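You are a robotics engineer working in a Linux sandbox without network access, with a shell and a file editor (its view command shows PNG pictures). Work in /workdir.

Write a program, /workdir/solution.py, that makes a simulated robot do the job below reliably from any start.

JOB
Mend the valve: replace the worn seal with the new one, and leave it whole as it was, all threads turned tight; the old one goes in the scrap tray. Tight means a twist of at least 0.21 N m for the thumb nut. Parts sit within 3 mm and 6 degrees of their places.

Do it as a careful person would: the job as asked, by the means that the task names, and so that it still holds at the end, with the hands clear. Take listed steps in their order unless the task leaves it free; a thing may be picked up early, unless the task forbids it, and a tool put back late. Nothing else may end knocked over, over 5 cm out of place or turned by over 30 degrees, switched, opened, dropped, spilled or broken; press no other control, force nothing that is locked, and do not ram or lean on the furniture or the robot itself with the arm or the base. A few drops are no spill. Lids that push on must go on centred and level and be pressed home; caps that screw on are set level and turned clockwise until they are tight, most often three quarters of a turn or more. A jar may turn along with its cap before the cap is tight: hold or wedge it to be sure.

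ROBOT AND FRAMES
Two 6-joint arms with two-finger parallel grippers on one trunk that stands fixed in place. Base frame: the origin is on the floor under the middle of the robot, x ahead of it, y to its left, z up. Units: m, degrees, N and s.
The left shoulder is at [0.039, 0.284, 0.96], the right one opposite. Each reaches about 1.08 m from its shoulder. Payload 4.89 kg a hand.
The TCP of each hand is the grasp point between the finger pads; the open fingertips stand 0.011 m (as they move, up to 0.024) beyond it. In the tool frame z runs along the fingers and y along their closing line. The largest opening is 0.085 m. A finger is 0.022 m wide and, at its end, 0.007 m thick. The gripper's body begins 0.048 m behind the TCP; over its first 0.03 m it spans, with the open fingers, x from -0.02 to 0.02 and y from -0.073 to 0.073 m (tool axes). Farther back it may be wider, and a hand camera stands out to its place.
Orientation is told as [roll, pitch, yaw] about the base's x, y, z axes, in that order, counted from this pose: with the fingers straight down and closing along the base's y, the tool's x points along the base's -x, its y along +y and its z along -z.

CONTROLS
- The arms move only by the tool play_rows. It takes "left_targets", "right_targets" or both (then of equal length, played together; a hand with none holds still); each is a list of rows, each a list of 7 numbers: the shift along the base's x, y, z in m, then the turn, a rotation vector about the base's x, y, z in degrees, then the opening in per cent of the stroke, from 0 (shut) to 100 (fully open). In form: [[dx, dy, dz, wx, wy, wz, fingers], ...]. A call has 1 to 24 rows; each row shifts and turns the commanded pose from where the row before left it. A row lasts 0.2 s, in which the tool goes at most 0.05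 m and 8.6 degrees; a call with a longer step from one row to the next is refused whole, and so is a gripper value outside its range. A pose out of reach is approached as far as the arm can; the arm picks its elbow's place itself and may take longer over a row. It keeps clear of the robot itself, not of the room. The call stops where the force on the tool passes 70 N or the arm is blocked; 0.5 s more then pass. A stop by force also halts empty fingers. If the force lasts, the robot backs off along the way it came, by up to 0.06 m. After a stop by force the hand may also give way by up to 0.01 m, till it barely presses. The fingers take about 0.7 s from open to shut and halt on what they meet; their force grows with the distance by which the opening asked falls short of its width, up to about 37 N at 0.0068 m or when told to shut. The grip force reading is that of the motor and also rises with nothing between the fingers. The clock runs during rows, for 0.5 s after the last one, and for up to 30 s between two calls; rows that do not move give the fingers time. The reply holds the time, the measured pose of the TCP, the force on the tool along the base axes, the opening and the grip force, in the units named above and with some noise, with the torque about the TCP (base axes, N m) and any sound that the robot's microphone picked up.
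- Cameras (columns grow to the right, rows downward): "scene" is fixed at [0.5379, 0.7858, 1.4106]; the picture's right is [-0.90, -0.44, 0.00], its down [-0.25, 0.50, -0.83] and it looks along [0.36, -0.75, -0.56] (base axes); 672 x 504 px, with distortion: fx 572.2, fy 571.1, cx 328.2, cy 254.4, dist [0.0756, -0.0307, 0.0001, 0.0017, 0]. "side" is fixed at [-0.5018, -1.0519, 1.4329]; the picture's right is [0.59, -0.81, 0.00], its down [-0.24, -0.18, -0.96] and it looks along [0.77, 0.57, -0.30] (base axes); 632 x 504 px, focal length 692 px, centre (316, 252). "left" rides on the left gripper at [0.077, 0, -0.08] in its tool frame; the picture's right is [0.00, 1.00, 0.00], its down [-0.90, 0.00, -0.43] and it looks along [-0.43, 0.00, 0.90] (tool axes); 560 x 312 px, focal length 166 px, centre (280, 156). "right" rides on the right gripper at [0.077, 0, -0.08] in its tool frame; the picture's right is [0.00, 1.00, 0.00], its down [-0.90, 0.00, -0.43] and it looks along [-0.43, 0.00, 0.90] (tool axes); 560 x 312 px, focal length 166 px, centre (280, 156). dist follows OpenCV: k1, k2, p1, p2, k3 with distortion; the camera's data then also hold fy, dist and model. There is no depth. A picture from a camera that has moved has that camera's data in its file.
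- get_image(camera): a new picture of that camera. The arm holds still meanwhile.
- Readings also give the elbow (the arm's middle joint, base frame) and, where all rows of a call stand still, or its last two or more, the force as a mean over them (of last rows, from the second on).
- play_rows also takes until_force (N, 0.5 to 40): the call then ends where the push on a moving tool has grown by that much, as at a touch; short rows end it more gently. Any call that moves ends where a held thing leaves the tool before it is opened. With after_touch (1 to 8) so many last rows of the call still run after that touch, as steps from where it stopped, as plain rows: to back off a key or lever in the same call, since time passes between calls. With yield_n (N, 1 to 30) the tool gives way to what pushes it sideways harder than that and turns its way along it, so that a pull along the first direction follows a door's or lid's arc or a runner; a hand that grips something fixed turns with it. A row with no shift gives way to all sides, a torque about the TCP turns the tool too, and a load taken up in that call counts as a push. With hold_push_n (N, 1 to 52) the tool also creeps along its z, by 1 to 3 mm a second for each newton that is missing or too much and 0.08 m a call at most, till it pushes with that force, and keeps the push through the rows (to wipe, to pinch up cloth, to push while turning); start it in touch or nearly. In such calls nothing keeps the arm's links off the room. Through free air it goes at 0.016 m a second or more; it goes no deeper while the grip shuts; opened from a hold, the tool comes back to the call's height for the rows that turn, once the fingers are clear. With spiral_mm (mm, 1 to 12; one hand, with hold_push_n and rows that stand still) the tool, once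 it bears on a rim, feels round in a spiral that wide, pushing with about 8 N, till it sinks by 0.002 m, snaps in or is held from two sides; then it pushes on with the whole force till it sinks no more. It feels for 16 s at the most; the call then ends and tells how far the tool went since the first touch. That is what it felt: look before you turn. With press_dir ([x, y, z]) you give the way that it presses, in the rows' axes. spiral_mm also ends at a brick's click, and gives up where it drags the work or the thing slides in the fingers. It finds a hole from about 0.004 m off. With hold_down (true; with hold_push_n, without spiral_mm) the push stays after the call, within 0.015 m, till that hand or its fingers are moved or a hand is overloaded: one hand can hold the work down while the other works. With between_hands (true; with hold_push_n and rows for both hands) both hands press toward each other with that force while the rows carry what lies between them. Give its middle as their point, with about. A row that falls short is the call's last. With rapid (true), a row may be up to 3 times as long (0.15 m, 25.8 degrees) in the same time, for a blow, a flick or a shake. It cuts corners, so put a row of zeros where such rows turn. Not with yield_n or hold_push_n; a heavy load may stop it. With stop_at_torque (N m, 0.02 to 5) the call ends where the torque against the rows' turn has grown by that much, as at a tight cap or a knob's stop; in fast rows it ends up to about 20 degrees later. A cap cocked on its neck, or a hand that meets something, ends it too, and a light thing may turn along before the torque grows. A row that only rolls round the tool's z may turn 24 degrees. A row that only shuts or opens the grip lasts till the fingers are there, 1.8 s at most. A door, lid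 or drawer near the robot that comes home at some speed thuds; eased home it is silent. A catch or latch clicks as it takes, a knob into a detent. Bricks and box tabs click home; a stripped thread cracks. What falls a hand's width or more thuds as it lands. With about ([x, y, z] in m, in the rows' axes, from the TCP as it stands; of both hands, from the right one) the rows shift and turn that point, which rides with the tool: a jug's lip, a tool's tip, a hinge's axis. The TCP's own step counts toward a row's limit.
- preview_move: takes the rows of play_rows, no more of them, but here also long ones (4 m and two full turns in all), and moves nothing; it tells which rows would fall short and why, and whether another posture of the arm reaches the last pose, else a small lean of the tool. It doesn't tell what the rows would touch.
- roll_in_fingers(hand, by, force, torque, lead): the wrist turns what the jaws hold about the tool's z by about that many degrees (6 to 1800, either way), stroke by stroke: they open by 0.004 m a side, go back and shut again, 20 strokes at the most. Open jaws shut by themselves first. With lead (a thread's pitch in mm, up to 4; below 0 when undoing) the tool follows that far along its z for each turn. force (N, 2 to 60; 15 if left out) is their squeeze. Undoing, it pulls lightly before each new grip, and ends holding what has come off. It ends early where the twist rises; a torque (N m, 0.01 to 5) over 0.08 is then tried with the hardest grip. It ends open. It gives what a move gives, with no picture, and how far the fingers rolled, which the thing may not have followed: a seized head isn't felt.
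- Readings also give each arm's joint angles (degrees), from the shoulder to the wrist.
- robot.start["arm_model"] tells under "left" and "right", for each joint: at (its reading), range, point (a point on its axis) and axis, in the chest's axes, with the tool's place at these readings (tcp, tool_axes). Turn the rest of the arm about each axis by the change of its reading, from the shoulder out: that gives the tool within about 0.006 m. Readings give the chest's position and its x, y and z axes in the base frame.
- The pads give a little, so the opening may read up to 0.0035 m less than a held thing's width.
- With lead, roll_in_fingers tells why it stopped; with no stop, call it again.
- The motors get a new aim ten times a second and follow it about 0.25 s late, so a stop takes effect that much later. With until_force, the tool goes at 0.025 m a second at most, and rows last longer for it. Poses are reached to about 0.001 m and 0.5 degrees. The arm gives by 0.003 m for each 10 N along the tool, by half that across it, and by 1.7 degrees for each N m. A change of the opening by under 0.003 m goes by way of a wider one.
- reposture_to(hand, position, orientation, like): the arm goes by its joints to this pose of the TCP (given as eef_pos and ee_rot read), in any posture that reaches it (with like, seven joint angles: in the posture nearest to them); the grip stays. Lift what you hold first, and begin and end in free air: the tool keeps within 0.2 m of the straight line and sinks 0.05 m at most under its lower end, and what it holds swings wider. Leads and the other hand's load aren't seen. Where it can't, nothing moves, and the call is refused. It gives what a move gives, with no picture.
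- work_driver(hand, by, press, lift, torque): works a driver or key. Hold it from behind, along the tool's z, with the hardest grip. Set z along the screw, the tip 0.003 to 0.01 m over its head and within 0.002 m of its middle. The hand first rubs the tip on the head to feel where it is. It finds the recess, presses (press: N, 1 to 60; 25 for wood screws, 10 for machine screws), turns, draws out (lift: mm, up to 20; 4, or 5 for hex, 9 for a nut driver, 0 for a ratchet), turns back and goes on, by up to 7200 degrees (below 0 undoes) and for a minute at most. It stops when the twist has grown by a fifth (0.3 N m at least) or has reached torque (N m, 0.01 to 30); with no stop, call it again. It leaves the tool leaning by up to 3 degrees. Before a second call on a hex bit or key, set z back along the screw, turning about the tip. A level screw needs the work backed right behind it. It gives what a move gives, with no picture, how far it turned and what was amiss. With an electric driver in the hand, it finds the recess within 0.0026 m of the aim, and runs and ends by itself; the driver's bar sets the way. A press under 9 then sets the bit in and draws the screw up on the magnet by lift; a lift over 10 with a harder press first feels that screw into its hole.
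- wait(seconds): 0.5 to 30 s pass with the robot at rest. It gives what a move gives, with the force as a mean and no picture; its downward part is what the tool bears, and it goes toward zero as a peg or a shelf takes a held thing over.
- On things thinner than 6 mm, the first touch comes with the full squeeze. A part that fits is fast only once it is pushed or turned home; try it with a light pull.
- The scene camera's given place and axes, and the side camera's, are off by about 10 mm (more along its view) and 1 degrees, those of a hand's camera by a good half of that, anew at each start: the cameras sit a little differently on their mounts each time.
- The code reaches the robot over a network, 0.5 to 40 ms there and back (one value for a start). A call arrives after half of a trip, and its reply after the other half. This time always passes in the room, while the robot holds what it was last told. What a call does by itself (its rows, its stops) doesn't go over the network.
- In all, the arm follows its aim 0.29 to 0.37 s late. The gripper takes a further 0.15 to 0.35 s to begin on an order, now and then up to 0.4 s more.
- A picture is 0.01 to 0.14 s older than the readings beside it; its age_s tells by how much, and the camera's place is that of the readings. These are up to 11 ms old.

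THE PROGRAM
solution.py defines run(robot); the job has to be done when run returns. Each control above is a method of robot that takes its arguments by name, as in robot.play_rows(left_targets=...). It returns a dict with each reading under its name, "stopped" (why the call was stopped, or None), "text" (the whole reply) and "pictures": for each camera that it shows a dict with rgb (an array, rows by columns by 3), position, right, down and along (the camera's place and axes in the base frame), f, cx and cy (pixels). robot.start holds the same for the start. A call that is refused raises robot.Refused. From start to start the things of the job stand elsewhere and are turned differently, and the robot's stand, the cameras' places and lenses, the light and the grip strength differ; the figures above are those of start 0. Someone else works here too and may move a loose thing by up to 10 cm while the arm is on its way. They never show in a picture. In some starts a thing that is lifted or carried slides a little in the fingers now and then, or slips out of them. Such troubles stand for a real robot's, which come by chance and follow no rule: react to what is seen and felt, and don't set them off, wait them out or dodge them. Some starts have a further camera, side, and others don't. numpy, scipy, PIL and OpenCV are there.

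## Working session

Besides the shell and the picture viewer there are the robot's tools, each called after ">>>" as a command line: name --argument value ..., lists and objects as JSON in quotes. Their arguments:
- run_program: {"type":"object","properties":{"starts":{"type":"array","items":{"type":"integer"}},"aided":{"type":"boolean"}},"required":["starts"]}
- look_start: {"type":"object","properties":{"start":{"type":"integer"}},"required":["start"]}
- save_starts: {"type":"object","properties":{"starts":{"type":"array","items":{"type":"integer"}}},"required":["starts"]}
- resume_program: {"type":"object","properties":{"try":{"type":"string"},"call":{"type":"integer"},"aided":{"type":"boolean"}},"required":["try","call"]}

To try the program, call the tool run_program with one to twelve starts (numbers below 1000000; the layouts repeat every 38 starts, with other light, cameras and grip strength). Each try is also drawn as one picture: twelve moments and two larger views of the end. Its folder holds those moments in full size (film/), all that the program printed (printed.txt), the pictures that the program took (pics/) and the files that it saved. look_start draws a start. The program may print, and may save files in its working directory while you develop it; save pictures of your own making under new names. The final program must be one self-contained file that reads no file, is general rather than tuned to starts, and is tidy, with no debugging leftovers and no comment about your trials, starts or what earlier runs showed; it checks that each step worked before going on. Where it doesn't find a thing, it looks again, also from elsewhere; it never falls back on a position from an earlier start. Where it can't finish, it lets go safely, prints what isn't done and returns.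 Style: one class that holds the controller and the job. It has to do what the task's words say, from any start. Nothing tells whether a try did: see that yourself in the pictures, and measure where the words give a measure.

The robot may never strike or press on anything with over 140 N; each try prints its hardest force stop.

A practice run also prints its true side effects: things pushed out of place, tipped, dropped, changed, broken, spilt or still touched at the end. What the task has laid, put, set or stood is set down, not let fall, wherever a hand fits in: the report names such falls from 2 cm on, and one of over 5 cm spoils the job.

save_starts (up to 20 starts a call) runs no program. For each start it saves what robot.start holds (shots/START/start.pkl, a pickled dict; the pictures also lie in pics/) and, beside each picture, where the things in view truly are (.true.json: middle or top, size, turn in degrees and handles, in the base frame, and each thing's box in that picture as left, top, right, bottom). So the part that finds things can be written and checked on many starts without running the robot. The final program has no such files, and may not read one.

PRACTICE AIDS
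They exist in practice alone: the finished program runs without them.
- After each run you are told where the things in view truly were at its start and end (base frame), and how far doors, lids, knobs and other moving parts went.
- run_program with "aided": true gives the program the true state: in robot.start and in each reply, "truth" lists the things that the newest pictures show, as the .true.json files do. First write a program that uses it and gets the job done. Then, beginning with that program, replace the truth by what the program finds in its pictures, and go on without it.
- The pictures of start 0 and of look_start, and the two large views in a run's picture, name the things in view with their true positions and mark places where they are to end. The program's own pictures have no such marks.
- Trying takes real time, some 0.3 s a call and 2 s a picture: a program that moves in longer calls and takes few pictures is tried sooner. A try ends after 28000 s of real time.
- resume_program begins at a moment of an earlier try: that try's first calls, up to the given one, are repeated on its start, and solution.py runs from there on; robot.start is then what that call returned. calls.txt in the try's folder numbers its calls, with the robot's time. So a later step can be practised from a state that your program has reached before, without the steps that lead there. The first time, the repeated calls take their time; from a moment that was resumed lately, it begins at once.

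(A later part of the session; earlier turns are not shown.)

```bash
cd /workdir && cat dev/vision.py
```

```text
"""Replace the seal of a multiport valve with a two-armed robot.

The hand cameras are first calibrated on the closed valve. Every part is then found by its colour,
measured by fitting its edges, and measured once more in the fingers before it is fitted by touch.
Lengths are in m, angles in degrees, and poses are 4 x 4 matrices, told in the valve's frame.
"""
import cv2
import numpy as np
from numpy.linalg import inv, norm
from scipy.spatial import cKDTree
from scipy.spatial.transform import Rotation


# ---------------------------------------------------------------- poses

def pose(x=0.0, y=0.0, z=0.0, yaw=0.0, pitch=0.0, roll=0.0):
    """A shift, then turns about z, about the turned y and about the turned x."""
    result = np.eye(4)
    result[:3, :3] = Rotation.from_euler('xyz', [roll, pitch, yaw], degrees=True).as_matrix()
    result[:3, 3] = x, y, z
    return result


def twist(step):
    """The pose made of a shift and a rotation vector."""
    result = np.eye(4)
    result[:3, :3] = Rotation.from_rotvec(step[3:], degrees=True).as_matrix()
    result[:3, 3] = step[:3]
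    return result


def apply(frame, points):
    return points @ frame[:3, :3].T + frame[:3, 3]


def raised(frame, height):
    return pose(z=height) @ frame


def level(frame, yaw=0.0):
    return pose(*frame[:3, 3], yaw)


def distance(first, second):
    return norm((first - second)[:3, 3])


def sideways(first, second):
    return norm((first - second)[:2, 3])


def angle_between(first, second):
    return np.degrees(Rotation.from_matrix(first[:3, :3].T @ second[:3, :3]).magnitude())


def other(side):
    return 'left' if side == 'right' else 'right'


def yaw_of(frame):
    """The turn about the vertical that is left when the lean is taken out."""
    return np.degrees(np.arctan2(frame[1, 0] - frame[0, 1], frame[0, 0] + frame[1, 1]))


def lean_of(frame):
    return np.degrees(np.arccos(np.clip(frame[2, 2], -1, 1)))


def wrap(angle, period=360.0):
    return (angle + period / 2) % period - period / 2


# ---------------------------------------------------------------- shapes

def circle(radius, z, x=0.0, y=0.0):
    """Edge points and their tangents, as rows of six numbers."""
    angle = np.linspace(0, 2 * np.pi, int(np.clip(radius * 2000, 12, 110)), endpoint=False)
    cos, sin = np.cos(angle), np.sin(angle)
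    return np.column_stack([x + radius * cos, y + radius * sin, z + 0 * cos, -sin, cos, 0 * cos])


def line(start, end):
    start, end = np.array(start, float), np.array(end, float)
    length = norm(end - start)
    count = max(4, int(length / 0.003))
    points = start + np.outer((np.arange(count) + 0.5) / count, end - start)
    return np.hstack([points, np.tile((end - start) / length, (count, 1))])


def rectangle(x0, x1, y0, y1, z):
    corners = [(x0, y0, z), (x1, y0, z), (x1, y1, z), (x0, y1, z)]
    return np.vstack([line(corners[i - 1], corners[i]) for i in range(4)])


def box(x0, x1, y0, y1, z0, z1):
    uprights = [line((x, y, z0), (x, y, z1)) for x in (x0, x1) for y in (y0, y1)]
    return np.vstack([rectangle(x0, x1, y0, y1, z0), rectangle(x0, x1, y0, y1, z1), *uprights])


def moved(edges, frame):
    return np.hstack([apply(frame, edges[:, :3]), edges[:, 3:] @ frame[:3, :3].T])


def cylinder(radius, z0, z1, x=0.0, y=0.0):
    """A solid: whether it is round, its lowest corner and its highest corner."""
    return True, np.array([x - radius, y - radius, z0]), np.array([x + radius, y + radius, z1])


def block(x0, x1, y0, y1, z0, z1):
    return False, np.array([x0, y0, z0]), np.array([x1, y1, z1])


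def hidden(solids, eye, points):
    """Which of the points lie behind one of the solids, seen from the eye."""
    rays = points - eye
    rays[np.abs(rays) < 1e-9] = 1e-9
    result = np.zeros(len(points), bool)
    for is_round, low, high in solids:
        low, high = low + 0.0003, high - 0.0003
        first, second = (low - eye) / rays, (high - eye) / rays
        enter, leave = np.minimum(first, second).max(1), np.maximum(first, second).min(1)
        if is_round:
            offset, flat = eye[:2] - (low + high)[:2] / 2, rays[:, :2]
            a, b = (flat ** 2).sum(1), flat @ offset
            root = np.sqrt(np.maximum(b ** 2 - a * (offset @ offset - (high[0] - low[0]) ** 2 / 4), 0))
            enter, leave = np.maximum(enter, (-b - root) / a), np.minimum(leave, (-b + root) / a)
        result |= (enter < leave) & (enter < 1) & (leave > 0)
    return result


def fingertip(opening):
    """How far the fingertips stand beyond the TCP."""
    return 0.024 - 0.013 * (opening / 0.085) ** 2.3


def gripper_solids(opening):
    """The gripper, a little oversize, in the hand's frame: z up along the fingers, x away from the camera."""
    tip, gap = -fingertip(opening), opening / 2
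    solids = [block(-0.03, 0.03, -0.08, 0.08, 0.046, 0.07)]
    for side in (1, -1):
        solids.append(block(-0.0125, 0.0125, *sorted([side * (gap - 0.0012), side * (gap + 0.011)]), tip - 0.0015, 0.05))
        solids.append(block(-0.016, 0.016, *sorted([side * (gap + 0.003), side * (gap + 0.022)]), tip + 0.026, 0.05))
        solids.append(block(-0.021, 0.021, *sorted([side * gap, side * (gap + 0.045)]), tip + 0.042, 0.06))
    return solids


def hand_outline(opening):
    """Points on the fingers, the gripper's body, the wrist and the camera, in the hand's frame."""
    gap = opening / 2
    rises, depths, widths = np.transpose([
        (0, 0.011, gap + 0.007), (0.025, 0.011, gap + 0.011), (0.05, 0.016, gap + 0.032), (0.08, 0.021, 0.053 + 0.55 * gap),
        (0.1, 0.038, 0.062 + 0.35 * gap), (0.15, 0.042, 0.045), (0.26, 0.065, 0.065)])
    points = [(x * np.interp(rise, rises, depths), y, rise - fingertip(opening))
              for rise in np.arange(0, 0.26, 0.01) for x in (-1, 0, 1)
              for y in np.linspace(-1, 1, 9) * np.interp(rise, rises, widths) if abs(y) > gap or rise > 0.065]
    return np.vstack([points, box(-0.093, -0.061, -0.016, 0.016, 0.064, 0.096)[:, :3]])


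# ---------------------------------------------------------------- the valve and its parts

# The valve's frame has its origin in the middle of the rim, x away from the robot and y along the two studs.
TABLE = -0.1
STUD_OFFSET, STUD_TOP = 0.08, 0.023
STUDS = (-STUD_OFFSET, STUD_OFFSET)


def relief(x, y):
    """The height of the valve's body, its pipes, its base plate and the table."""
    radius, heading = np.hypot(x, y), np.arctan2(y, -x)
    off_pipe = radius * abs(np.sin(np.radians(wrap(np.degrees(heading), 120))))
    return np.select([radius < 0.055, (radius < 0.072) | (np.hypot(x, abs(y) - STUD_OFFSET) < 0.016),
                      (radius < 0.105) & (off_pipe < 0.027), (abs(x) < 0.09) & (abs(y) < 0.11)],
                     [-0.028, 0, -0.033, -0.088], TABLE)


# Turns of a gripped part that bring it nearer to upright.
QUARTER_TURNS = [pose(pitch=90), pose(pitch=-90)]
SIDE_TIPS = [pose(roll=60), pose(roll=-60)]
TURNS_OVER = [pose(pitch=angle) for angle in (120, -120, 110, -110)]
ALL_ROUND = (0, 30, -30, 60, -60, 90, -90, 120, -120, 150, -150, 180)
TILTS = (0, 15, 25, 35, 45, -20, -35, -55)      # how far the fingers may point away from the hand's camera


def grips(frame, width, turns=ALL_ROUND, rightings=(), shift=0.0, tilts=TILTS):
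    """Ways to grip a part. A grip's frame is the pose of the fingertips in the part's; width is the part's there."""
    return [dict(frame=frame @ pose(yaw=turn) @ pose(shift), width=width, rightings=rightings, tilts=tilts) for turn in turns]


def rim_grips(radius, thickness):
    """Grips on the two faces of a disc that stands on its edge."""
    return [grip for yaw in ALL_ROUND for grip in grips(
        pose(yaw=yaw) @ pose(radius - 0.016, 0, thickness / 2, pitch=90), thickness, (90, -90), SIDE_TIPS, tilts=(0, 15, -20))]


def end_grips(frame, width):
    """Grips on an end of a part that lies upside down; the hand may only lean outward, along the frame's x."""
    return grips(frame, width, [0], TURNS_OVER, tilts=(0, -20, -55)) + grips(frame, width, [180], TURNS_OVER, tilts=(0, 25, 45))


def lie(rest, ways_to_grip, yaws=(0,)):
    """A way in which a part can lie: its pose on a level support, its grips and the turns to try when looking for it."""
    return dict(rest=rest, grips=ways_to_grip, yaws=yaws)


def nut_lie(rest, turns, shift, yaws=(0,)):
    return lie(rest, grips(inv(rest) @ pose(z=0.0015), 0.028, turns, QUARTER_TURNS, shift), yaws)


def handle_lie(roll, height, droop, first_grips=()):
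    lever_grips = grips(pose(-0.035, 0, 0.0167, roll=-roll) @ pose(z=-0.002), 0.018, (0, 180), SIDE_TIPS if abs(roll) == 90 else ())
    return lie(pose(z=height, pitch=-droop, roll=roll) @ pose(z=-0.0127), [*first_grips, *lever_grips])


SPOKE = np.vstack([line((side, 0.015, z), (side, 0.042, z)) for side in (-0.0025, 0.0025) for z in (0, 0.005)])
HUB_TOP = circle(0.0095, 0.02)
HANDLE_BLOCKS = [(-0.0137, 0.0137, -0.014, 0.014, 0, 0.0252), (-0.0846, -0.0152, -0.0079, 0.0079, 0.0087, 0.0247),
                 (0, 0.0266, -0.004, 0.004, 0.0118, 0.0201)]

# A part's frame is at its foot, turned as in the valve. `top` is the height of its main upper face, `footprint` tells
# which points of that plane it covers, and it looks the same after a turn by `period`. Its first lie is the upright
# one, whose first grip is the one to fit it with.
NUT = dict(
    colour='yellow', top=0.017, period=0, radius=0.0145,
    footprint=lambda x, y: np.hypot(x, y) < 0.0145,
    solids=[cylinder(0.0144, 0.006, 0.017), cylinder(0.008, 0, 0.017)],
    edges=np.vstack([circle(0.0144, 0.017), circle(0.0029, 0.017), circle(0.0144, 0.006), circle(0.008, 0), circle(0.0029, 0)]),
    lies=[lie(pose(), grips(pose(z=0.004), 0.028)),
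          nut_lie(pose(0.0115, 0, 0.0135, pitch=-90), (0, 180), 0, ALL_ROUND),
          nut_lie(pose(z=0.017, pitch=180), ALL_ROUND, 0.003)])
COVER = dict(
    colour='blue', top=0.009, period=180, radius=0.094,
    footprint=lambda x, y: (np.hypot(x, y) < 0.068) | (np.hypot(x, abs(y) - STUD_OFFSET) < 0.0135),
    solids=[cylinder(0.068, 0, 0.009), cylinder(0.02, 0, 0.029)] + [cylinder(0.0135, 0, 0.009, y=y) for y in STUDS],
    edges=np.vstack([circle(0.068, 0), circle(0.068, 0.009), circle(0.02, 0.029), circle(0.0097, 0), circle(0.0097, 0.029)]
                    + [circle(radius, z, y=y) for y in STUDS for radius in (0.0135, 0.0037) for z in (0, 0.009)]),
    lies=[lie(pose(), grips(pose(z=0.0135), 0.04) + rim_grips(0.068, 0.009)),
          lie(pose(z=0.029, pitch=180), end_grips(pose(0, 0.079, 0.017, 90, roll=180), 0.027)
              + end_grips(pose(0, -0.079, 0.017, -90, roll=180), 0.027) + rim_grips(0.068, 0.009))])
ROTOR = dict(
    colour='grey', top=0.019, period=90, radius=0.052,
    footprint=lambda x, y: np.hypot(x, y) < 0.052,
    solids=[cylinder(0.052, 0, 0.019), cylinder(0.0083, 0, 0.058), block(-0.0055, 0.0055, -0.0055, 0.0055, 0, 0.074)],
    edges=np.vstack([circle(0.012, 0), circle(0.052, 0), circle(0.052, 0.019), circle(0.0083, 0.058),
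                     rectangle(-0.0045, 0.0045, -0.0045, 0.0045, 0.0745)]),
    lies=[lie(pose(), grips(pose(z=0.06), 0.011, (0, 90, -90, 180)) + rim_grips(0.052, 0.019), range(0, 90, 15)),
          lie(pose(z=0.052, pitch=130), rim_grips(0.052, 0.019), ())])
NEW_SEAL = dict(
    colour='red', top=0.005, period=60, radius=0.053,
    footprint=lambda x, y: (np.hypot(x, y) < 0.053) & (
        (abs(np.hypot(x, y) - 0.028) > 0.017) | (np.hypot(x, y) * abs(np.sin(3 * np.arctan2(x, y))) < 0.009)),
    solids=[cylinder(0.053, 0, 0.005), cylinder(0.011, 0, 0.02)],
    edges=np.vstack([circle(radius, z) for radius in (0.045, 0.053) for z in (0, 0.005)] + [HUB_TOP]
                    + [moved(SPOKE, pose(yaw=yaw)) for yaw in range(0, 360, 60)]),
    lies=[lie(pose(), grips(pose(z=0.0065), 0.022)),
          lie(pose(z=0.02, pitch=180), [grip for yaw in range(0, 360, 60) for grip in grips(
              pose(yaw=yaw) @ pose(0.049, 0, 0.008, roll=180), 0.009, (90, -90), TURNS_OVER)])])
WORN_SEAL = dict(NEW_SEAL, colour='grey')
HANDLE = dict(
    colour='grey', top=0.022, period=360, radius=0.086,
    footprint=lambda x, y: (np.maximum(abs(x), abs(y)) < 0.014) | ((abs(y) < 0.007) & (x > -0.086) & (x < 0.029)),
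    solids=[block(*size) for size in HANDLE_BLOCKS],
    edges=np.vstack([box(*size) for size in HANDLE_BLOCKS] + [rectangle(-0.006, 0.006, -0.006, 0.006, 0)]),
    lies=[handle_lie(0, 0.0141, 6.3, grips(pose(z=0.003), 0.028, (0, 180))), handle_lie(90, 0.0147, 4.3),
          handle_lie(-90, 0.0147, 4.3), handle_lie(180, 0.0132, 1.5, end_grips(pose(-0.068, 0, 0.0225, pitch=180), 0.018))])
TRAY = dict(
    colour='yellow', top=0.024, bottom=0.002, period=90, radius=0.106,
    footprint=lambda x, y: np.maximum(abs(x), abs(y)) < 0.075,
    solids=[],
    edges=rectangle(-0.075, 0.075, -0.075, 0.075, 0.025),
    lies=[lie(pose(), [])])
CLOSED_VALVE = dict(
    COVER,
    footprint=lambda x, y: np.hypot(x, y) < 0.068, period=0,
    solids=[cylinder(0.068, 0, 0.009), block(-0.016, 0.031, -0.016, 0.016, 0, 0.061),
            block(-0.089, 0, -0.011, 0.011, 0.038, 0.058)] + [cylinder(0.0143, 0, 0.026, y=y) for y in STUDS],
    edges=np.vstack([circle(0.068, 0.009)] + [circle(radius, 0.026, y=y) for y in STUDS for radius in (0.0142, 0.0033)]))


def outline(part, place):
    return apply(place, part['edges'][:, :3])


def lie_of(part, place):
    return max(part['lies'], key=lambda way: way['rest'][2, :3] @ place[2, :3])


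def upright(part, place):
    return lie_of(part, place) is part['lies'][0]


def squared(part, place):
    """Of the poses that an upright part looks the same in, the one that is turned least."""
    yaw = wrap(yaw_of(place), part['period']) if part['period'] else 0
    return place @ pose(yaw=yaw - yaw_of(place)) if upright(part, place) else place


def middle(part, place):
    return place @ pose(z=0.6 * part['top'])


def lowest(part, place):
    return outline(part, place)[:, 2].min()


def stood(part, attitude, spot):
    """The pose of a part that is turned like attitude, with its lowest point at the height of a spot, over that spot."""
    return pose(*(spot - attitude)[:2, 3], spot[2, 3] - lowest(part, attitude)) @ attitude


def holding(grip, tilt=0):
    """A part's pose in the hand that has it at a grip, with the fingers leaning away from the camera by tilt."""
    sin, cos = np.sin(np.radians(tilt)), np.cos(np.radians(tilt))
    return inv(grip['frame'] @ pose(-0.021 * sin, 0, fingertip(grip['width']) * cos + 0.011 * abs(sin), pitch=-tilt))


def laying_down(part, place, hand):
    """The way of a hand that has a steep cover or handle by its upper end, and lets it swing flat between the pads."""
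    if part is not COVER and part is not HANDLE or not 50 < lean_of(place) < 80:
        return []
    points, pads = outline(part, place), (hand @ pose(z=-0.017))[:3, 3]
    arm = pads - points[points[:, 2].argmin()]
    slopes = np.linspace(np.arcsin(min((pads[2] - TABLE) / norm(arm), 1)), 0.3, 5)
    arc = norm(arm) * np.column_stack([np.outer(np.cos(slopes), arm[:2] / norm(arm[:2])), np.sin(slopes)])
    return [pose(*point - arc[0]) @ hand for point in arc[1:]]


def covers(part, points):
    """Whether one of the points, given in the part's frame, is inside the part."""
    x, y, z = points.T
    return (part['footprint'](x, y) & (z > 0) & (z < part['top'])).any() or any(
        (((points > low) & (points < high)).all(1)
         & (norm(points[:, :2] - (low + high)[:2] / 2, axis=1) < ((high - low)[0] / 2 if is_round else 1))).any()
        for is_round, low, high in part['solids'])


# ---------------------------------------------------------------- pictures

def likeness(log):
    """For each colour, how much each pixel has it, from 0 to 1. Grey is what is cooler than the wooden table."""
    red, green, blue = np.moveaxis(log, -1, 0)
    cool = blue - red - np.percentile(blue - red, 25)
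    values = dict(blue=(blue - red - 0.1) / 0.25,
                  red=(red - green - np.maximum(green - blue, 0) - 0.12) / 0.25,
                  yellow=(2 * green - red - blue - 0.12) / 0.22,
                  grey=np.minimum((cool - 0.08) / 0.16, (0.85 - cool) / 0.15))
    return {colour: np.clip(value, 0, 1).astype(np.float32) for colour, value in values.items()}


def camera_of(picture):
    camera = pose(*picture['position'])
    camera[:3, :3] = Rotation.from_matrix(np.column_stack([picture['right'], picture['down'], picture['along']])).as_matrix()
    return camera


def make_view(picture, camera, hand=None, opening=None):
    """A picture made ready for measuring; hand is the pose of the hand that carries its camera."""
    rgb = picture['rgb']
    matrix = np.array([[picture['f'], 0, picture['cx'] - 0.5], [0, picture.get('fy', picture['f']), picture['cy'] - 0.5], [0, 0, 1]])
    if picture.get('dist') is not None:
        rgb = cv2.undistort(rgb, matrix, np.array(picture['dist'], float))
    light = rgb.astype(np.float32) + 12
    return dict(likeness=likeness(np.log(light)), tone=np.sqrt(light), matrix=matrix, camera=camera,
                hand=hand, gripper=[] if hand is None else gripper_solids(opening))


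def project(view, points, camera=None):
    local = apply(inv(view['camera'] if camera is None else camera), points)
    return (local @ view['matrix'].T)[:, :2] / np.maximum(local[:, 2:], 1e-3)


def in_sight(view, points):
    """Which points fall in the picture and clear of the gripper."""
    height, width = view['tone'].shape[:2]
    pixels = project(view, points)
    result = ((pixels > 3) & (pixels < [width - 4, height - 4])).all(1)
    if view['gripper']:
        to_hand = inv(view['hand'])
        result[result] = ~hidden(view['gripper'], apply(to_hand, view['camera'][:3, 3]), apply(to_hand, points[result]))
    return result


def behind_valve(eye, points):
    """Which of the points the valve's body hides."""
    rays = (eye - points) / norm(eye - points, axis=1, keepdims=True)
    x, y, z = (points + np.geomspace(0.003, 0.11, 18)[:, None, None] * rays).T
    return (z < relief(x, y) - 0.002).any(1)


def sample(image, pixels):
    pixels = pixels.astype(np.float32)
    return cv2.remap(image, pixels[..., 0], pixels[..., 1], cv2.INTER_CUBIC, borderMode=cv2.BORDER_REPLICATE)


def ranked(scored):
    """The poses of (score, pose) pairs, the best first."""
    return [place for _, place in sorted(scored, key=lambda pair: -pair[0])]


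def candidates(views, part, plane, span, count=1, fineness=40):
    """Poses of a part that stands on a plane, within span of the plane's origin: (score, pose), best first."""
    cell = max(part['radius'] / fineness, span / 170, 0.0008)
    margin = 0.012 + 2 * cell
    half = int((part['radius'] + margin) / cell)
    axis = np.arange(-int(span / cell) - half, int(span / cell) + half + 1) * cell
    x, y = np.meshgrid(axis, axis, indexing='ij')
    faces = [apply(plane, np.column_stack([x.ravel(), y.ravel(), np.full(x.size, part[face])])) for face in ('top', 'bottom') if face in part]
    seen, like = np.zeros((2, *x.shape), np.float32)
    for view in views:
        weight = np.min([in_sight(view, points) for points in faces], 0).reshape(x.shape) / len(views)
        seen += weight
        like += weight * np.min([sample(view['likeness'][part['colour']], project(view, points).reshape(*x.shape, 2))
                                 for points in faces], 0)
    u, v = np.meshgrid(*[np.arange(-half, half + 1) * cell] * 2, indexing='ij')
    yaws = np.arange(0, max(part['period'], 1), 6.0) - part['period'] / 2
    scores = []
    for yaw in np.radians(yaws):
        inside = part['footprint'](u * np.cos(yaw) + v * np.sin(yaw), v * np.cos(yaw) - u * np.sin(yaw))
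        away = cv2.distanceTransform((~inside).astype(np.uint8), cv2.DIST_L2, 3) * cell
        means = []
        for mask in (inside, (away > 0) & (away < margin)):
            kernel = (mask / mask.sum()).astype(np.float32)
            share = cv2.matchTemplate(seen, kernel, cv2.TM_CCORR)
            means.append(cv2.matchTemplate(like, kernel, cv2.TM_CCORR) / np.maximum(share, 0.6))
        scores.append(means[0] - means[1])
    best, turn = np.max(scores, 0), np.argmax(scores, 0)
    result = []
    for _ in range(count):
        i, j = np.unravel_index(best.argmax(), best.shape)
        if best[i, j] < 0.2:
            break
        result.append((best[i, j], plane @ pose(axis[i + half], axis[j + half], 0, yaws[turn[i, j]])))
        cv2.circle(best, (int(j), int(i)), half // 2, 0, -1)
    return result


def colour_share(view, part, place):
    """How much of a part's upper face, where it is in sight, has the part's colour."""
    x, y = np.meshgrid(*[np.linspace(-part['radius'], part['radius'], 50)] * 2)
    inside = part['footprint'](x, y)
    points = apply(place, np.column_stack([x[inside], y[inside], np.full(inside.sum(), part['top'])]))
    points = points[in_sight(view, points) & ~behind_valve(view['camera'][:3, 3], points)]
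    if len(points) < 0.25 * inside.sum():
        return 0.0
    return sample(view['likeness'][part['colour']], project(view, points)[None]).mean()


def overlap(view, part, place):
    """How well the silhouette of a part's solids and the patch of its colour in the picture coincide."""
    corners = project(view, outline(part, place))
    pixels = np.stack(np.meshgrid(*np.linspace(corners.min(0) - 6, corners.max(0) + 6, 50).T), -1)
    camera = inv(place) @ view['camera']
    far = apply(camera, np.insert(pixels.reshape(-1, 2), 2, 1, axis=1) @ inv(view['matrix']).T)
    inside = hidden(part['solids'], camera[:3, 3], far)
    like = sample(view['likeness'][part['colour']], pixels).ravel()
    return like[inside].sum() / (np.maximum(like, inside).sum() + 1)


def socket_shows(view, place):
    """Whether the upper face of the handle's hub has a dark middle."""
    face = raised(level(place @ pose(z=0.0127)), 0.013)
    tones = sample(view['tone'], project(view, apply(face, np.vstack([np.zeros(3), circle(0.0105, 0)[:, :3]])))[None])[0].mean(1)
    return tones[0] < 0.75 * np.median(tones)


def merit(views, part, place):
    """What, besides its edges, speaks for a part's pose; None if the pose is ruled out."""
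    share = min(colour_share(view, part, place) for view in views)
    if share < 0.5 or lowest(part, place) < TABLE - 0.008:
        return None
    if part is NEW_SEAL or part is WORN_SEAL:       # only its hub tells which face is seen
        hub = fit(views, dict(part, edges=HUB_TOP), place, (0.0005,) * 3 + (0,) * 3, reaches=(2, 1.5))[2]
        return 0.1 * share + 0.3 * (hub - 0.46) * (hub > 0)
    if part is not NUT and part is not HANDLE:
        return 0.1 * share
    match = np.mean([overlap(view, part, place) for view in views])
    if match < 0.5:
        return None
    if part is NUT:
        return 2 * match
    upside_down = lie_of(part, place) is part['lies'][-1]
    return 0.06 * upright(part, place) + 0.3 * np.mean([socket_shows(view, place) == upside_down for view in views])


def match_edges(view, part, place, camera, reach):
    """For each visible edge point: its index, the picture's edge within reach (pixels), its normal and strength."""
    edges = moved(part['edges'], place)
    eye = apply(inv(place), camera[:3, 3])
    visible = in_sight(dict(view, camera=camera), edges[:, :3]) & ~hidden(part['solids'], eye, part['edges'][:, :3])
    if part is not CLOSED_VALVE:
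        visible &= ~behind_valve(camera[:3, 3], edges[:, :3])
    index = np.flatnonzero(visible)
    if not len(index):
        return index, np.zeros((0, 2)), np.zeros((0, 2)), np.zeros(0)
    pixels = project(view, edges[index, :3], camera)
    tangent = project(view, edges[index, :3] + 1e-4 * edges[index, 3:], camera) - pixels
    tangent /= norm(tangent, axis=1, keepdims=True) + 1e-12
    normal = tangent[:, ::-1] * [1, -1]
    offsets = np.arange(-reach - 1, reach + 1.01, 0.25)
    across = pixels[:, None] + offsets[None, :, None] * normal[:, None]
    profile = np.median([sample(view['tone'], across + shift * tangent[:, None]) for shift in (-1, 0, 1)], axis=0)
    slope = norm(profile[:, 6:] - profile[:, :-6], axis=2)
    left, middle, right = slope[:, :-2], slope[:, 1:-1], slope[:, 2:]
    offsets = offsets[4:-4]
    merit = np.sqrt(middle) * (middle >= left) * (middle >= right) * np.exp(-(offsets / reach) ** 2)
    rows, peak = np.arange(len(index)), merit.argmax(1)
    left, middle, right = left[rows, peak], middle[rows, peak], right[rows, peak]
    shift = offsets[peak] + 0.125 * np.clip((right - left) / np.maximum(2 * middle - left - right, 1e-6), -1, 1)
    return index, pixels + shift[:, None] * normal, normal, middle * (merit[rows, peak] > 0)


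def fit(views, part, start, spread, frame=None, mount_spread=(0,) * 6, reaches=(6, 4, 2.5, 1.5, 1.5)):
    """Fit a part's pose, and the cameras' common mounting error, to the edges in the views.

    The spreads tell how far each may shift and turn, the part's in the axes of frame. Returns the pose,
    the mounting error and the share of the visible edges that the pictures bear out.
    """
    frame = start if frame is None else frame
    local = inv(frame) @ start
    scale = np.array([*spread, *mount_spread], float)
    free = np.flatnonzero(scale)

    def state(values):
        steps = np.zeros(12)
        steps[free] = values * scale[free]
        return frame @ twist(steps[:6]) @ local, twist(steps[6:])

    def misses(values):
        place, mount = state(values)
        return np.concatenate([
            ((project(view, apply(place, part['edges'][index, :3]), view['camera'] @ mount) - target) * normal).sum(1)
            for view, (index, target, normal, _) in zip(views, matches)])

    values = np.zeros(len(free))
    for reach in reaches:
        place, mount = state(values)
        matches = [match_edges(view, part, place, view['camera'] @ mount, reach) for view in views]
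        trust = np.clip(np.concatenate([match[3] for match in matches]) / 1.5, 0, 1) ** 2
        for _ in range(4):
            miss = misses(values)
            slopes = np.column_stack([(misses(values + 1e-3 * unit) - miss) / 1e-3 for unit in np.eye(len(free))])
            weighted = slopes.T * trust / (1 + (miss / (0.25 * reach)) ** 2)
            values = values - np.linalg.solve(weighted @ slopes + np.eye(len(free)), weighted @ miss + values)
    support = np.sum(np.minimum(4 * trust, 1) * np.exp(-(misses(values) / 0.8) ** 2)) / max(len(trust), 0.3 * len(part['edges']))
    return *state(values), support


def slants(lean, count):
    return [pose(yaw=yaw, pitch=lean) @ pose(yaw=-yaw) for yaw in np.arange(count) * 360 / count]


FIRM, LOOSE = (0.004, 0.004, 0.0015, 0.7, 0.7, 5), (0.006, 0.006, 0.006, 8, 8, 8)     # spreads of a guess
LEDGES = (-0.088, -0.028, -0.012, 0, 0.012, 0.025, 0.04)        # heights at which a part may come to lie on the valve
ASKEW = [pose()] + slants(20, 6)
SLANTS = ASKEW + slants(40, 12) + slants(60, 15) + slants(80, 18)


def recognise(views, part, starts, spread=FIRM, least=0.45):
    """The poses, fitted from the starts, that the views bear out in edges and colour; the best comes first."""
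    found = []
    for start in starts:
        place, _, support = fit(views, part, start, spread, frame=level(start))
        bonus = merit(views, part, place) if support > least else None
        if bonus is not None:
            found.append((support + bonus, place))
    return ranked(found)


def patches(views, part, around, span, feet, count):
    """Places near a point where the colour suggests the part, with its foot at one of some heights; the best comes first."""
    found = [candidate for foot in feet for candidate in candidates(views, part, pose(*around[:2], foot), span, count)]
    return [place for place in ranked(found) if place[2, 3] > relief(*place[:2, 3]) - 0.03][:count]


def patches_on_table(view, part, span):
    eye, axis = view['camera'][:3, 3], view['camera'][:3, 2]
    return patches([view], part, eye + axis * (TABLE - eye[2]) / axis[2], span, [TABLE], 6)


def guesses(part, places):
    """The poses in which a part may lie at some places; on the valve also askew."""
    return [level(place) @ lean @ pose(yaw=yaw_of(place) + yaw) @ way['rest'] for place in places
            for lean in (ASKEW if place[2, 3] > TABLE and part is not NUT else ASKEW[:1])
            for way in part['lies'] for yaw in way['yaws']]


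def tumbled(views, part, around):
    """The poses, at any slant and either way up, in which a disc may be near a point."""
    found, thickness = [], part['top']
    for slant in SLANTS:
        rays = [view['camera'][:3, 3] - around for view in views]
        facing = [view for view, ray in zip(views, rays) if abs(ray @ slant[:3, 2]) > 0.2 * norm(ray)]
        planes = [pose(*around) @ slant @ pose(z=depth - thickness) for depth in np.arange(-0.048, 0.049, 0.012) if facing]
        found += sorted((best for plane in planes for best in candidates(facing, part, plane, 0.04, fineness=20)),
                        key=lambda candidate: -candidate[0])[:1]
    return [place @ pose(z=thickness, pitch=flip) @ pose(z=-share * thickness)
            for place in ranked(found)[:16] for flip in (0, 180) for share in (0.25, 0.75)]
```

```bash
cd /workdir && sed -n 1,420p dev/control.py
```

```text
# ---------------------------------------------------------------- the job

STROKE = 0.085                  # the gripper's full opening
OUTWARD = {'left': 1, 'right': -1}
SHOULDER = {side: pose(0.039, 0.284 * sign) for side, sign in OUTWARD.items()}      # in the base frame
REST = {side: pose(0.5, 0.45 * sign, 1.15) for side, sign in OUTWARD.items()}       # likewise
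WORKPLACE = pose(0.7, 0, 0.85)                                                      # likewise: the middle of the search
TRIES = 6

HOVER = 0.075                   # the hand looks at a part from this far behind its grip
CRUISE = 0.11                   # the empty hand travels at this height
AISLE = 0.05                    # and on the near side of this x, clear of the instruction card
GATE = 0.21                     # beyond this y, a hand that is low over the table is clear of the valve
GAPE = 0.02                     # the fingers open this much wider than the part
STEEPEST = 66                   # the hand leans no more than this
CALIBRATION_VIEWS = [pose(z=0.2), pose(z=0.125, yaw=80), pose(0.06, z=0.12), pose(z=0.125, yaw=-80),
                     pose(z=0.13, pitch=-28), pose(z=0.14, roll=25), pose(z=0.14, roll=-25)]

ON_SHAFT = 0.028                # below this height the cover is guided by the rotor's shaft
NUDGES = [pose(yaw=yaw) for yaw in (0, 1.2, -1.2, 2.4, -2.4)] + [pose(*shift) for shift in 0.0012 * np.vstack([np.eye(2), -np.eye(2)])]

PITCH = 0.001                   # of the studs' thread
THREAD = 0.0062                 # a nut rises this far before it is free
SWING = 280                     # the wrist's turn in one stroke
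TIGHT, TIGHT_ENOUGH = 0.31, 0.25    # N m: the twist aimed at, and the least accepted when the fingers slip first
NUT_GRIP, STEM_GRIP = (part['lies'][0]['grips'][0] for part in (NUT, ROTOR))

# home: the part's place in the valve; entry: how far above it the part first meets another;
# parking: where it best waits on the table, as x and the distance sideways.
ITEMS = {
    'handle': dict(part=HANDLE, home=pose(z=0.0333, pitch=-2), entry=0.019, parking=(0.06, 0.28)),
    'left nut': dict(part=NUT, home=pose(y=STUD_OFFSET, z=0.009), entry=0.014, parking=(0.1, 0.2)),
    'right nut': dict(part=NUT, home=pose(y=-STUD_OFFSET, z=0.009), entry=0.014, parking=(0.1, 0.2)),
    'cover': dict(part=COVER, home=pose(), entry=0.052, parking=(0, 0.5)),
    'rotor': dict(part=ROTOR, home=pose(z=-0.023), entry=0.023, parking=(0, 0.32)),
    'worn seal': dict(part=WORN_SEAL, home=pose(z=-0.028), entry=0.028, parking=(0.04, 0.3)),
    'new seal': dict(part=NEW_SEAL, home=pose(z=-0.028), entry=0.028, parking=(0, 0.3))}


class ValveMender:
    """Moves the arms, looks through their cameras and does the job. A step that fails raises RuntimeError."""

    def __init__(self, robot):
        self.robot = robot
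        self.reading = robot.start
        self.side = 'left'                                      # the hand at work
        self.fingers = {side: STROKE for side in OUTWARD}       # the openings last asked for
        self.valve = {side: WORKPLACE for side in OUTWARD}      # the valve in the base frame, as each hand measures it
        self.mount = {side: inv(self.hand(side)) @ self.local(camera_of(robot.start['pictures'][side])) for side in OUTWARD}
        self.gripped = None                                     # the width of what the fingers last closed on
        self.tray = None
        # place: where it was last known to be; sure: whether it should still lie so; tipped: whether the fingers
        # have felt that it is not upright; held: its pose in the hand.
        self.items = {name: dict(item, name=name, place=None, sure=True, tipped=False, held=None) for name, item in ITEMS.items()}

    # ------------------------------------------------------------ arms

    def local(self, frame):
        """A pose in the base frame, told in the valve's."""
        return inv(self.valve[self.side]) @ frame

    def hand(self, side=None):
        side = side or self.side
        roll, pitch, yaw = self.reading[side + '_ee_rot']
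        return self.local(pose(*self.reading[side + '_eef_pos'], yaw, pitch, roll))

    def opening(self):
        return self.reading[self.side + '_opening']

    def torque(self):
        """The twist that resists a clockwise turn of the hand."""
        return self.reading[self.side + '_torque'][2]

    def bearing(self, frame):
        """The direction from the shoulder to a pose, which is the middle of the wrist's range of yaw there."""
        x, y = (frame - self.local(SHOULDER[self.side]))[:2, 3]
        return np.degrees(np.arctan2(y, x))

    def wrist(self, frame):
        """How far the hand, in a pose, is turned from the middle of its range."""
        return wrap(yaw_of(frame) - self.bearing(frame))

    def rows(self, steps):
        axes, percent = self.valve[self.side][:3, :3], 100 * self.fingers[self.side] / STROKE
        return [[*map(float, [*axes @ step[:3], *axes @ step[3:], percent])] for step in steps]

    def play(self, steps, **options):
        """Play steps made of a shift and a rotation vector; returns why they were stopped, if they were."""
        for first in range(0, len(steps), 24):
            self.reading = self.robot.play_rows(**{self.side + '_targets': self.rows(steps[first:first + 24])}, **options)
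            if self.reading['stopped']:
                break
        return self.reading['stopped']

    def way(self, start, end, step=0.04, turn=7.5):
        """Steps along the straight line between two poses, with the wrist turning the way that it can."""
        yaws = [self.bearing(frame) + self.wrist(frame) for frame in (start, end)]
        leans = Rotation.from_matrix([(pose(yaw=-yaw) @ frame)[:3, :3] for yaw, frame in zip(yaws, (start, end))])
        lean = (leans[1] * leans[0].inv()).as_rotvec(degrees=True)
        shift, swing = end[:3, 3] - start[:3, 3], yaws[1] - yaws[0]
        count = int(max(norm(shift) / step, (norm(lean) + abs(swing)) / turn)) + 1
        turns = [Rotation.from_euler('z', yaws[0] + swing * share, degrees=True)
                 * Rotation.from_rotvec(lean * share, degrees=True) * leans[0] for share in np.linspace(0, 1, count + 1)]
        return [[*shift / count, *(after * before.inv()).as_rotvec(degrees=True)] for before, after in zip(turns, turns[1:])]

    def feel(self, target, force, step=0.003):
        """Go slowly toward a pose; tells whether the hand met something on the way."""
        stopped = self.play(self.way(self.hand(), target, step), until_force=force)
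        self.check_hold()
        return bool(stopped)

    def move(self, target, step=0.04):
        stopped = self.play(self.way(self.hand(), target, step))
        if stopped:
            raise RuntimeError(f'the {self.side} hand was stopped ({stopped})')
        self.check_hold()

    def settle(self, target):
        """Go to a pose, and correct what the arm leaves over."""
        for _ in range(3):
            if np.abs(self.hand() - target)[:3, 3].max() < 0.0007 and angle_between(self.hand(), target) < 0.9:
                return
            self.move(target)
        if distance(self.hand(), target) > 0.003:
            raise RuntimeError(f'the {self.side} hand does not get to its place')

    def travel(self, target, height=CRUISE):
        """Go up to a height, along the aisle, and down to a pose."""
        here = self.hand()
        if sideways(here, target) > 0.04 or angle_between(here, target) > 20:
            in_aisle = abs(here - target)[1, 3] > 0.1
            for end, near in zip((here, here, target, target), (False, in_aisle, in_aisle, False)):
                corner = end.copy()
                corner[0, 3], corner[2, 3] = min(end[0, 3], AISLE) if near else end[0, 3], max(end[2, 3], height)
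                if distance(self.hand(), corner) > 0.004 or angle_between(self.hand(), corner) > 10:
                    self.move(corner)
        if distance(self.hand(), target) > 0.002 or angle_between(self.hand(), target) > 1:
            self.move(target)

    def gape(self, opening):
        if self.fingers[self.side] != opening:
            self.fingers[self.side] = opening
            self.play([np.zeros(6)])

    def holds(self):
        """Whether the fingers still have what they closed on; slack fingers are given time to close."""
        if self.reading[self.side + '_grasp_force'] < 15:
            self.play([np.zeros(6)] * 3)
        return abs(self.opening() - self.gripped) < 0.004

    def check_hold(self):
        for item in self.items.values():
            if item['held'] is not None and not self.holds():
                raise RuntimeError(f"the {item['name']} has slipped out of the fingers")

    def reaches(self, target):
        """Whether the hand gets to a pose, coming along its fingers, with some reach to spare."""
        angle = np.radians(self.bearing(target))
        behind = pose(0.012 * np.cos(angle), 0.012 * np.sin(angle)) @ target @ pose(z=0.1)
        steps = self.way(self.hand(), behind, 0.5, 30) + [[*-0.1 * target[:3, 2], 0, 0, 0]]
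        text = self.robot.preview_move(**{self.side + '_targets': self.rows(steps)})['text']
        return 'fall short' not in text

    def withdraw(self):
        """Take the hand at work up and out of the way."""
        rest = self.local(REST[self.side])
        if distance(self.hand(), rest) > 0.02:
            self.travel(rest)

    def use(self, side):
        if side != self.side:
            self.withdraw()
            self.side = side

    # ------------------------------------------------------------ seeing

    def look(self):
        picture = self.robot.get_image(camera=self.side)['pictures'][self.side]
        return make_view(picture, self.hand() @ self.mount[self.side], self.hand(), self.opening())

    def look_from(self, viewpoint):
        self.travel(viewpoint)
        self.gape(STROKE)
        return self.look()

    @staticmethod
    def valve_in(view, around, yaws, least):
        """The closed valve's pose as one view shows it near a pose, or None."""
        found = [candidate for rise in np.arange(-0.06, 0.061, 0.015)
                 for candidate in candidates([view], CLOSED_VALVE, raised(level(around), rise), 0.1)]
        fits = [fit([view], CLOSED_VALVE, place @ pose(yaw=yaw), (0.01, 0.01, 0.015, 0, 0, 6))
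                for place in ranked(found)[:4] for yaw in yaws]
        place, _, support = max(fits, key=lambda result: result[2], default=(None, None, 0))
        return place if support > least else None

    def find_valve(self):
        """Find the valve's blue cover in all cameras at once, then look at it from straight above."""
        views = []
        for name, picture in self.robot.start['pictures'].items():
            camera = self.local(camera_of(picture))
            if name != 'side':
                views.append(make_view(picture, camera, camera @ inv(self.mount[name]) if name in OUTWARD else None, STROKE))
        self.use('right')
        for viewpoint in (None, pose(-0.05, -0.25, 0.4), pose(-0.05, 0.1, 0.4)):
            if viewpoint is not None:
                views.append(self.look_from(viewpoint))
            found = [candidate for height in np.arange(-0.25, 0.2, 0.02)
                     for candidate in candidates(views, CLOSED_VALVE, pose(z=height), 0.4)]
            if found:
                rough = ranked(found)[0]
                self.move(raised(rough, 0.24))
                views.append(self.look())
                valve = self.valve_in(views[-1], rough, range(-80, 81, 10), 0.62)
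                if valve is not None:
                    self.valve = {side: WORKPLACE @ valve for side in OUTWARD}
                    return
        raise RuntimeError('the valve is not to be seen')

    def calibrate(self, side):
        """Measure the valve's pose and the way a hand's camera really sits, from several sides and slants."""
        self.use(side)
        views, sightings = [], []
        for viewpoint in CALIBRATION_VIEWS:
            view = self.look_from(viewpoint)
            seen = self.valve_in(view, pose(), [0], 0.55)
            if seen is not None:
                views.append(view)
                sightings.append(seen[:3, 3])
        if len(views) < len(CALIBRATION_VIEWS) - 2:
            raise RuntimeError(f'the {side} camera does not show the valve clearly')
        equations = np.vstack([np.hstack([np.eye(3), -view['camera'][:3, :3]]) for view in views])
        centre, offset = np.split(np.linalg.lstsq(equations, np.concatenate(sightings), rcond=None)[0], 2)
        for view in views:
            view['camera'] = view['camera'] @ pose(*offset)
        valve, error, support = fit(views, CLOSED_VALVE, pose(*centre), (0.01, 0.01, 0.01, 0, 0, 5),
                                    mount_spread=(0.01, 0.01, 0.01, 1, 1, 1))
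        if support < 0.58 or norm(offset) > 0.04:
            raise RuntimeError(f'the views of the {side} camera disagree')
        self.valve[side], self.mount[side] = self.valve[side] @ valve, self.mount[side] @ pose(*offset) @ error

    def calibrate_both(self):
        for side in (self.side, other(self.side)):
            self.calibrate(side)
        if distance(*self.valve.values()) > 0.004:
            raise RuntimeError('the two hands disagree about the place of the valve')

    def survey(self):
        """Look over the table on each side for the scrap tray and the new seal, and share the parts out between the hands."""
        seal = self.items['new seal']
        for x, y, z in ((0.03, 0.33, 0.2), (-0.03, 0.45, 0.15), (0.03, 0.2, 0.15), (-0.05, 0.33, 0.3)):
            for side in (self.side, other(self.side)):
                if self.tray is None or seal['place'] is None:
                    self.use(side)
                    view = self.look_from(pose(x, y * OUTWARD[side], z))
                    if self.tray is None:
                        self.tray = next(iter(recognise([view], TRAY, patches_on_table(view, TRAY, 0.35), least=0.55)), None)
                    if seal['place'] is None:
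                        seal['place'] = next(iter(recognise([view], NEW_SEAL, patches_on_table(view, NEW_SEAL, 0.3), least=0.55)), None)
        if self.tray is None or seal['place'] is None:
            raise RuntimeError('the scrap tray or the new seal is not to be seen')
        for item in self.items.values():
            if item is not seal:
                item['place'] = item['home']
            beside = item['home'] if item['part'] is NUT else seal['place'] if item['name'] in ('new seal', 'handle') else self.tray
            item['side'] = 'left' if beside[1, 3] > 0 else 'right'

    def find_tray(self):
        """Look at the tray anew from the aisle."""
        y = self.tray[1, 3]
        for viewpoint in (pose(AISLE, y, 0.15), pose(AISLE, y - 0.08, 0.2), pose(AISLE, y + 0.08, 0.25)):
            view = self.look_from(viewpoint)
            found = recognise([view], TRAY, [self.tray] + patches_on_table(view, TRAY, 0.35), least=0.55)
            if found:
                self.tray = found[0]
                return
        raise RuntimeError('the scrap tray is not to be seen')

    @staticmethod
    def note(item, views, place):
        """Note an item's place; where it stands at home or on the table, its height and lean are known."""
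        part = item['part']
        for support in (item['home'], raised(lie_of(part, place)['rest'], TABLE)):
            standing = pose(yaw=yaw_of(place @ inv(support))) @ support
            standing[:2, 3] = place[:2, 3]
            if distance(standing, place) < (0.0015 if part is NUT else 0.0035) and angle_between(standing, place) < 4:
                place = fit(views, part, standing, (0.002, 0.002, 0, 0, 0, 2), frame=level(standing), reaches=(3, 2, 1.5))[0]
                break
        item['place'], item['sure'] = place, True

    def sightings(self, item, views, starts, least):
        """The poses that the views bear out for an item, leaving out those of its twin."""
        part = item['part']
        twins = [middle(part, twin['place']) for twin in self.others(item) if twin['part'] is part and twin['sure']]
        return [place for place in recognise(views, part, starts, LOOSE, least)
                if all(distance(middle(part, place), twin) > 0.02 for twin in twins) and not (item['tipped'] and upright(part, place))]

    def inspect(self, item, rough):
        """Look closely, from two sides, at what may be the item; tells whether it is."""
        part, views = item['part'], []
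        x, y, z = centre = middle(part, rough)[:3, 3]
        by_valve, beyond = np.hypot(x, y) < 0.17, max(x - AISLE, 0)
        height = max(0.11, 1.4 * beyond)
        outward = 0.04 * np.sign(y) * (by_valve and z < -0.02)
        facing = pose(x - beyond, y + outward, z + height, pitch=-np.degrees(np.arctan2(beyond, height)))
        for sign in (1, -1):
            viewpoint = facing @ pose(y=-0.02 * sign, yaw=35 * sign)
            while viewpoint[2, 3] < CRUISE and not self.clear(item, raised(viewpoint, -0.02), STROKE):
                viewpoint = raised(viewpoint, 0.02)
            views.append(self.look_from(viewpoint))
        starts = [rough] + guesses(part, patches(views, part, centre, 0.05, [TABLE, *(LEDGES if by_valve else ())], 3))
        if part is not NUT and part is not HANDLE:
            starts += tumbled(views, part, np.array([x, y, max(z, TABLE + 0.03)]))
        found = self.sightings(item, views, starts, 0.5 if part is HANDLE else 0.56)
        if found:
            self.note(item, views, found[0])
        return bool(found)

    def search(self, item):
        """Look for an item from above its last known place, then from higher up and from other places."""
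        part, last = item['part'], item['place']
        x, y = min(last[0, 3], AISLE), last[1, 3]
        viewpoints = [(x, y, 0.12), (x - 0.06, y, 0.2), (x, y + 0.12, 0.14), (x, y - 0.12, 0.14), (-0.15, y, 0.14)]
        viewpoints += [(0.03, OUTWARD[self.side] * across, 0.2) for across in (-0.2, 0.0, 0.2, 0.4)]
        explained = [thing['place'] for thing in self.others(item) if thing['sure'] and thing['part']['colour'] == part['colour']]
        for viewpoint in viewpoints:
            view = self.look_from(pose(*viewpoint))
            on_table, on_valve = patches_on_table(view, part, 0.25), patches([view], part, (0, 0), 0.13, LEDGES, 12 if part is NUT else 5)
            found = self.sightings(item, [view], guesses(part, on_table + on_valve), 0.5)
            if part is not NUT and part is not HANDLE:      # at a slant it shows only as a patch of its colour
                found += [place for place in on_table[:2] + on_valve[:2] if place[0, 3] < 0.24
                          and all(sideways(place, known) > 0.04 for known in explained)]
            for _ in range(3):
                if found:
                    if self.inspect(item, found[0]):
                        return
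                    explained.append(found[0])
                    found = [place for place in found if sideways(place, found[0]) > 0.04]
        item['side'] = other(self.side)
        raise RuntimeError(f"the {item['name']} is not to be seen")

    def find(self, item):
        """See where an item is now."""
        place, found = item['place'], []
        if item['sure']:
            if sideways(self.hand(), place) > 0.1:
                self.travel(pose(min(place[0, 3], AISLE), place[1, 3], 0.12))
            view = self.look()
            found = recognise([view], item['part'], [place])
        if found:
            self.note(item, [view], found[0])
        else:
            self.search(item)
        return item['place']

    def measure_hold(self, item):
        """See how the item sits in the fingers now. Mostly it sinks or twists a little, so that is tried first."""
        self.check_hold()
        view, part, hand = self.look(), item['part'], self.hand()
        pads, round_hub = hand @ pose(z=-0.016), part['period'] in (60, 180)
        yaws = (0, 5, -5, 10, -10) if round_hub else (0,)
        usual = [pose(0, 0, z, yaw) for z in (0, -0.005) for yaw in yaws]
        rare = [pose(x, 0, z, 0, pitch) for x in (-0.005, 0, 0.005) for z in (0, -0.006) for pitch in range(-30, 31, 15)]
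        best, needed = None, 0.45
        for slides, along, tilt, margin in ((usual, 0.0005, 1, 0), (rare, 0.003, 4, 0.08)):
            needed += margin * (best is not None)
            for slide in slides:
                place, _, support = fit([view], part, pads @ slide @ inv(pads) @ hand @ item['held'],
                                        (along, 0.0007, 0.003, 0.7, tilt, 4 if round_hub else 0.3), frame=pads)
                if support > needed and colour_share(view, part, place) > 0.3:
                    best, needed = place, support + 0.01
            if needed > 0.65:
                break
        if best is None:
            raise RuntimeError(f"the {item['name']} is not seen in the fingers")
        item['held'] = inv(hand) @ best

    # ------------------------------------------------------------ planning

    def others(self, item):
        return [thing for thing in self.items.values() if thing is not item and thing['place'] is not None]

    def parking(self, item):
        """A free spot on the table, on the side of the hand at work."""
        part, sign = item['part'], OUTWARD[self.side]
        taken = cKDTree(np.vstack([outline(TRAY, self.tray)] + [outline(thing['part'], thing['place']) for thing in self.others(item)])[:, :2])
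        wish = pose(item['parking'][0], sign * item['parking'][1], TABLE)
        depth = part['edges'][:, 0]
        spots = [pose(x, sign * y, TABLE) for x in np.arange(-0.06, 0.11, 0.02) for y in np.arange(0.2, 0.53, 0.02)
                 if x + depth.min() > -0.11 and x + depth.max() < 0.13]
        return min(spots, key=lambda spot: distance(spot, wish) + 20 * max(0, 0.033 - taken.query(outline(part, spot)[:, :2])[0].min()))

    def clear(self, item, hand, opening):
        """Whether the hand, in a pose, keeps off the table, the valve, the card and the other parts."""
        points = apply(hand, hand_outline(opening))
        return ((points[:, 2] > relief(*points[:, :2].T) - 0.0008).all()
                and (hand @ pose(z=0.24))[0, 3] < max(hand[0, 3], AISLE) + 0.04
                and not any(covers(thing['part'], apply(inv(thing['place']), points)) for thing in self.others(item)))

    def plan(self, item, goal):
        """Choose how to grip an item and where to take it: its pose in the hand, its width, and that place.

        The place is the goal if that can be done, else one on the table where the item lies better than now.
        """
        part, place, spot = item['part'], item['place'], self.parking(item)
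        way, yaws, options, known = lie_of(part, place), range(-150, 181, 30), [], {}
        for index, grip in enumerate(way['grips']):
            ends = [(0, goal)] if upright(part, place) and index == 0 else []
            for attitude in [way['rest']] + [righting @ inv(grip['frame']) for righting in grip['rightings']]:
                better = attitude[2, 2] > place[2, 2] + 0.3
                if better or attitude is way['rest']:
                    ends += [(1000 + 4 * lean_of(attitude) if better else 2000 + 3 * abs(yaw),
                              stood(part, pose(yaw=yaw) @ attitude, spot)) for yaw in yaws]
            for tilt in grip['tilts']:
                held = holding(grip, tilt)
                for cost, end in ends if lean_of(place @ inv(held)) < STEEPEST else ():
                    hands = [frame @ inv(held) for frame in (place, end)]
                    if all(lean_of(hand) < STEEPEST and abs(self.wrist(hand)) < 155 for hand in hands):
                        cost += abs(tilt - 5) + sum(0.04 * lean_of(hand) ** 2 + 0.3 * abs(self.wrist(hand)) for hand in hands)
```

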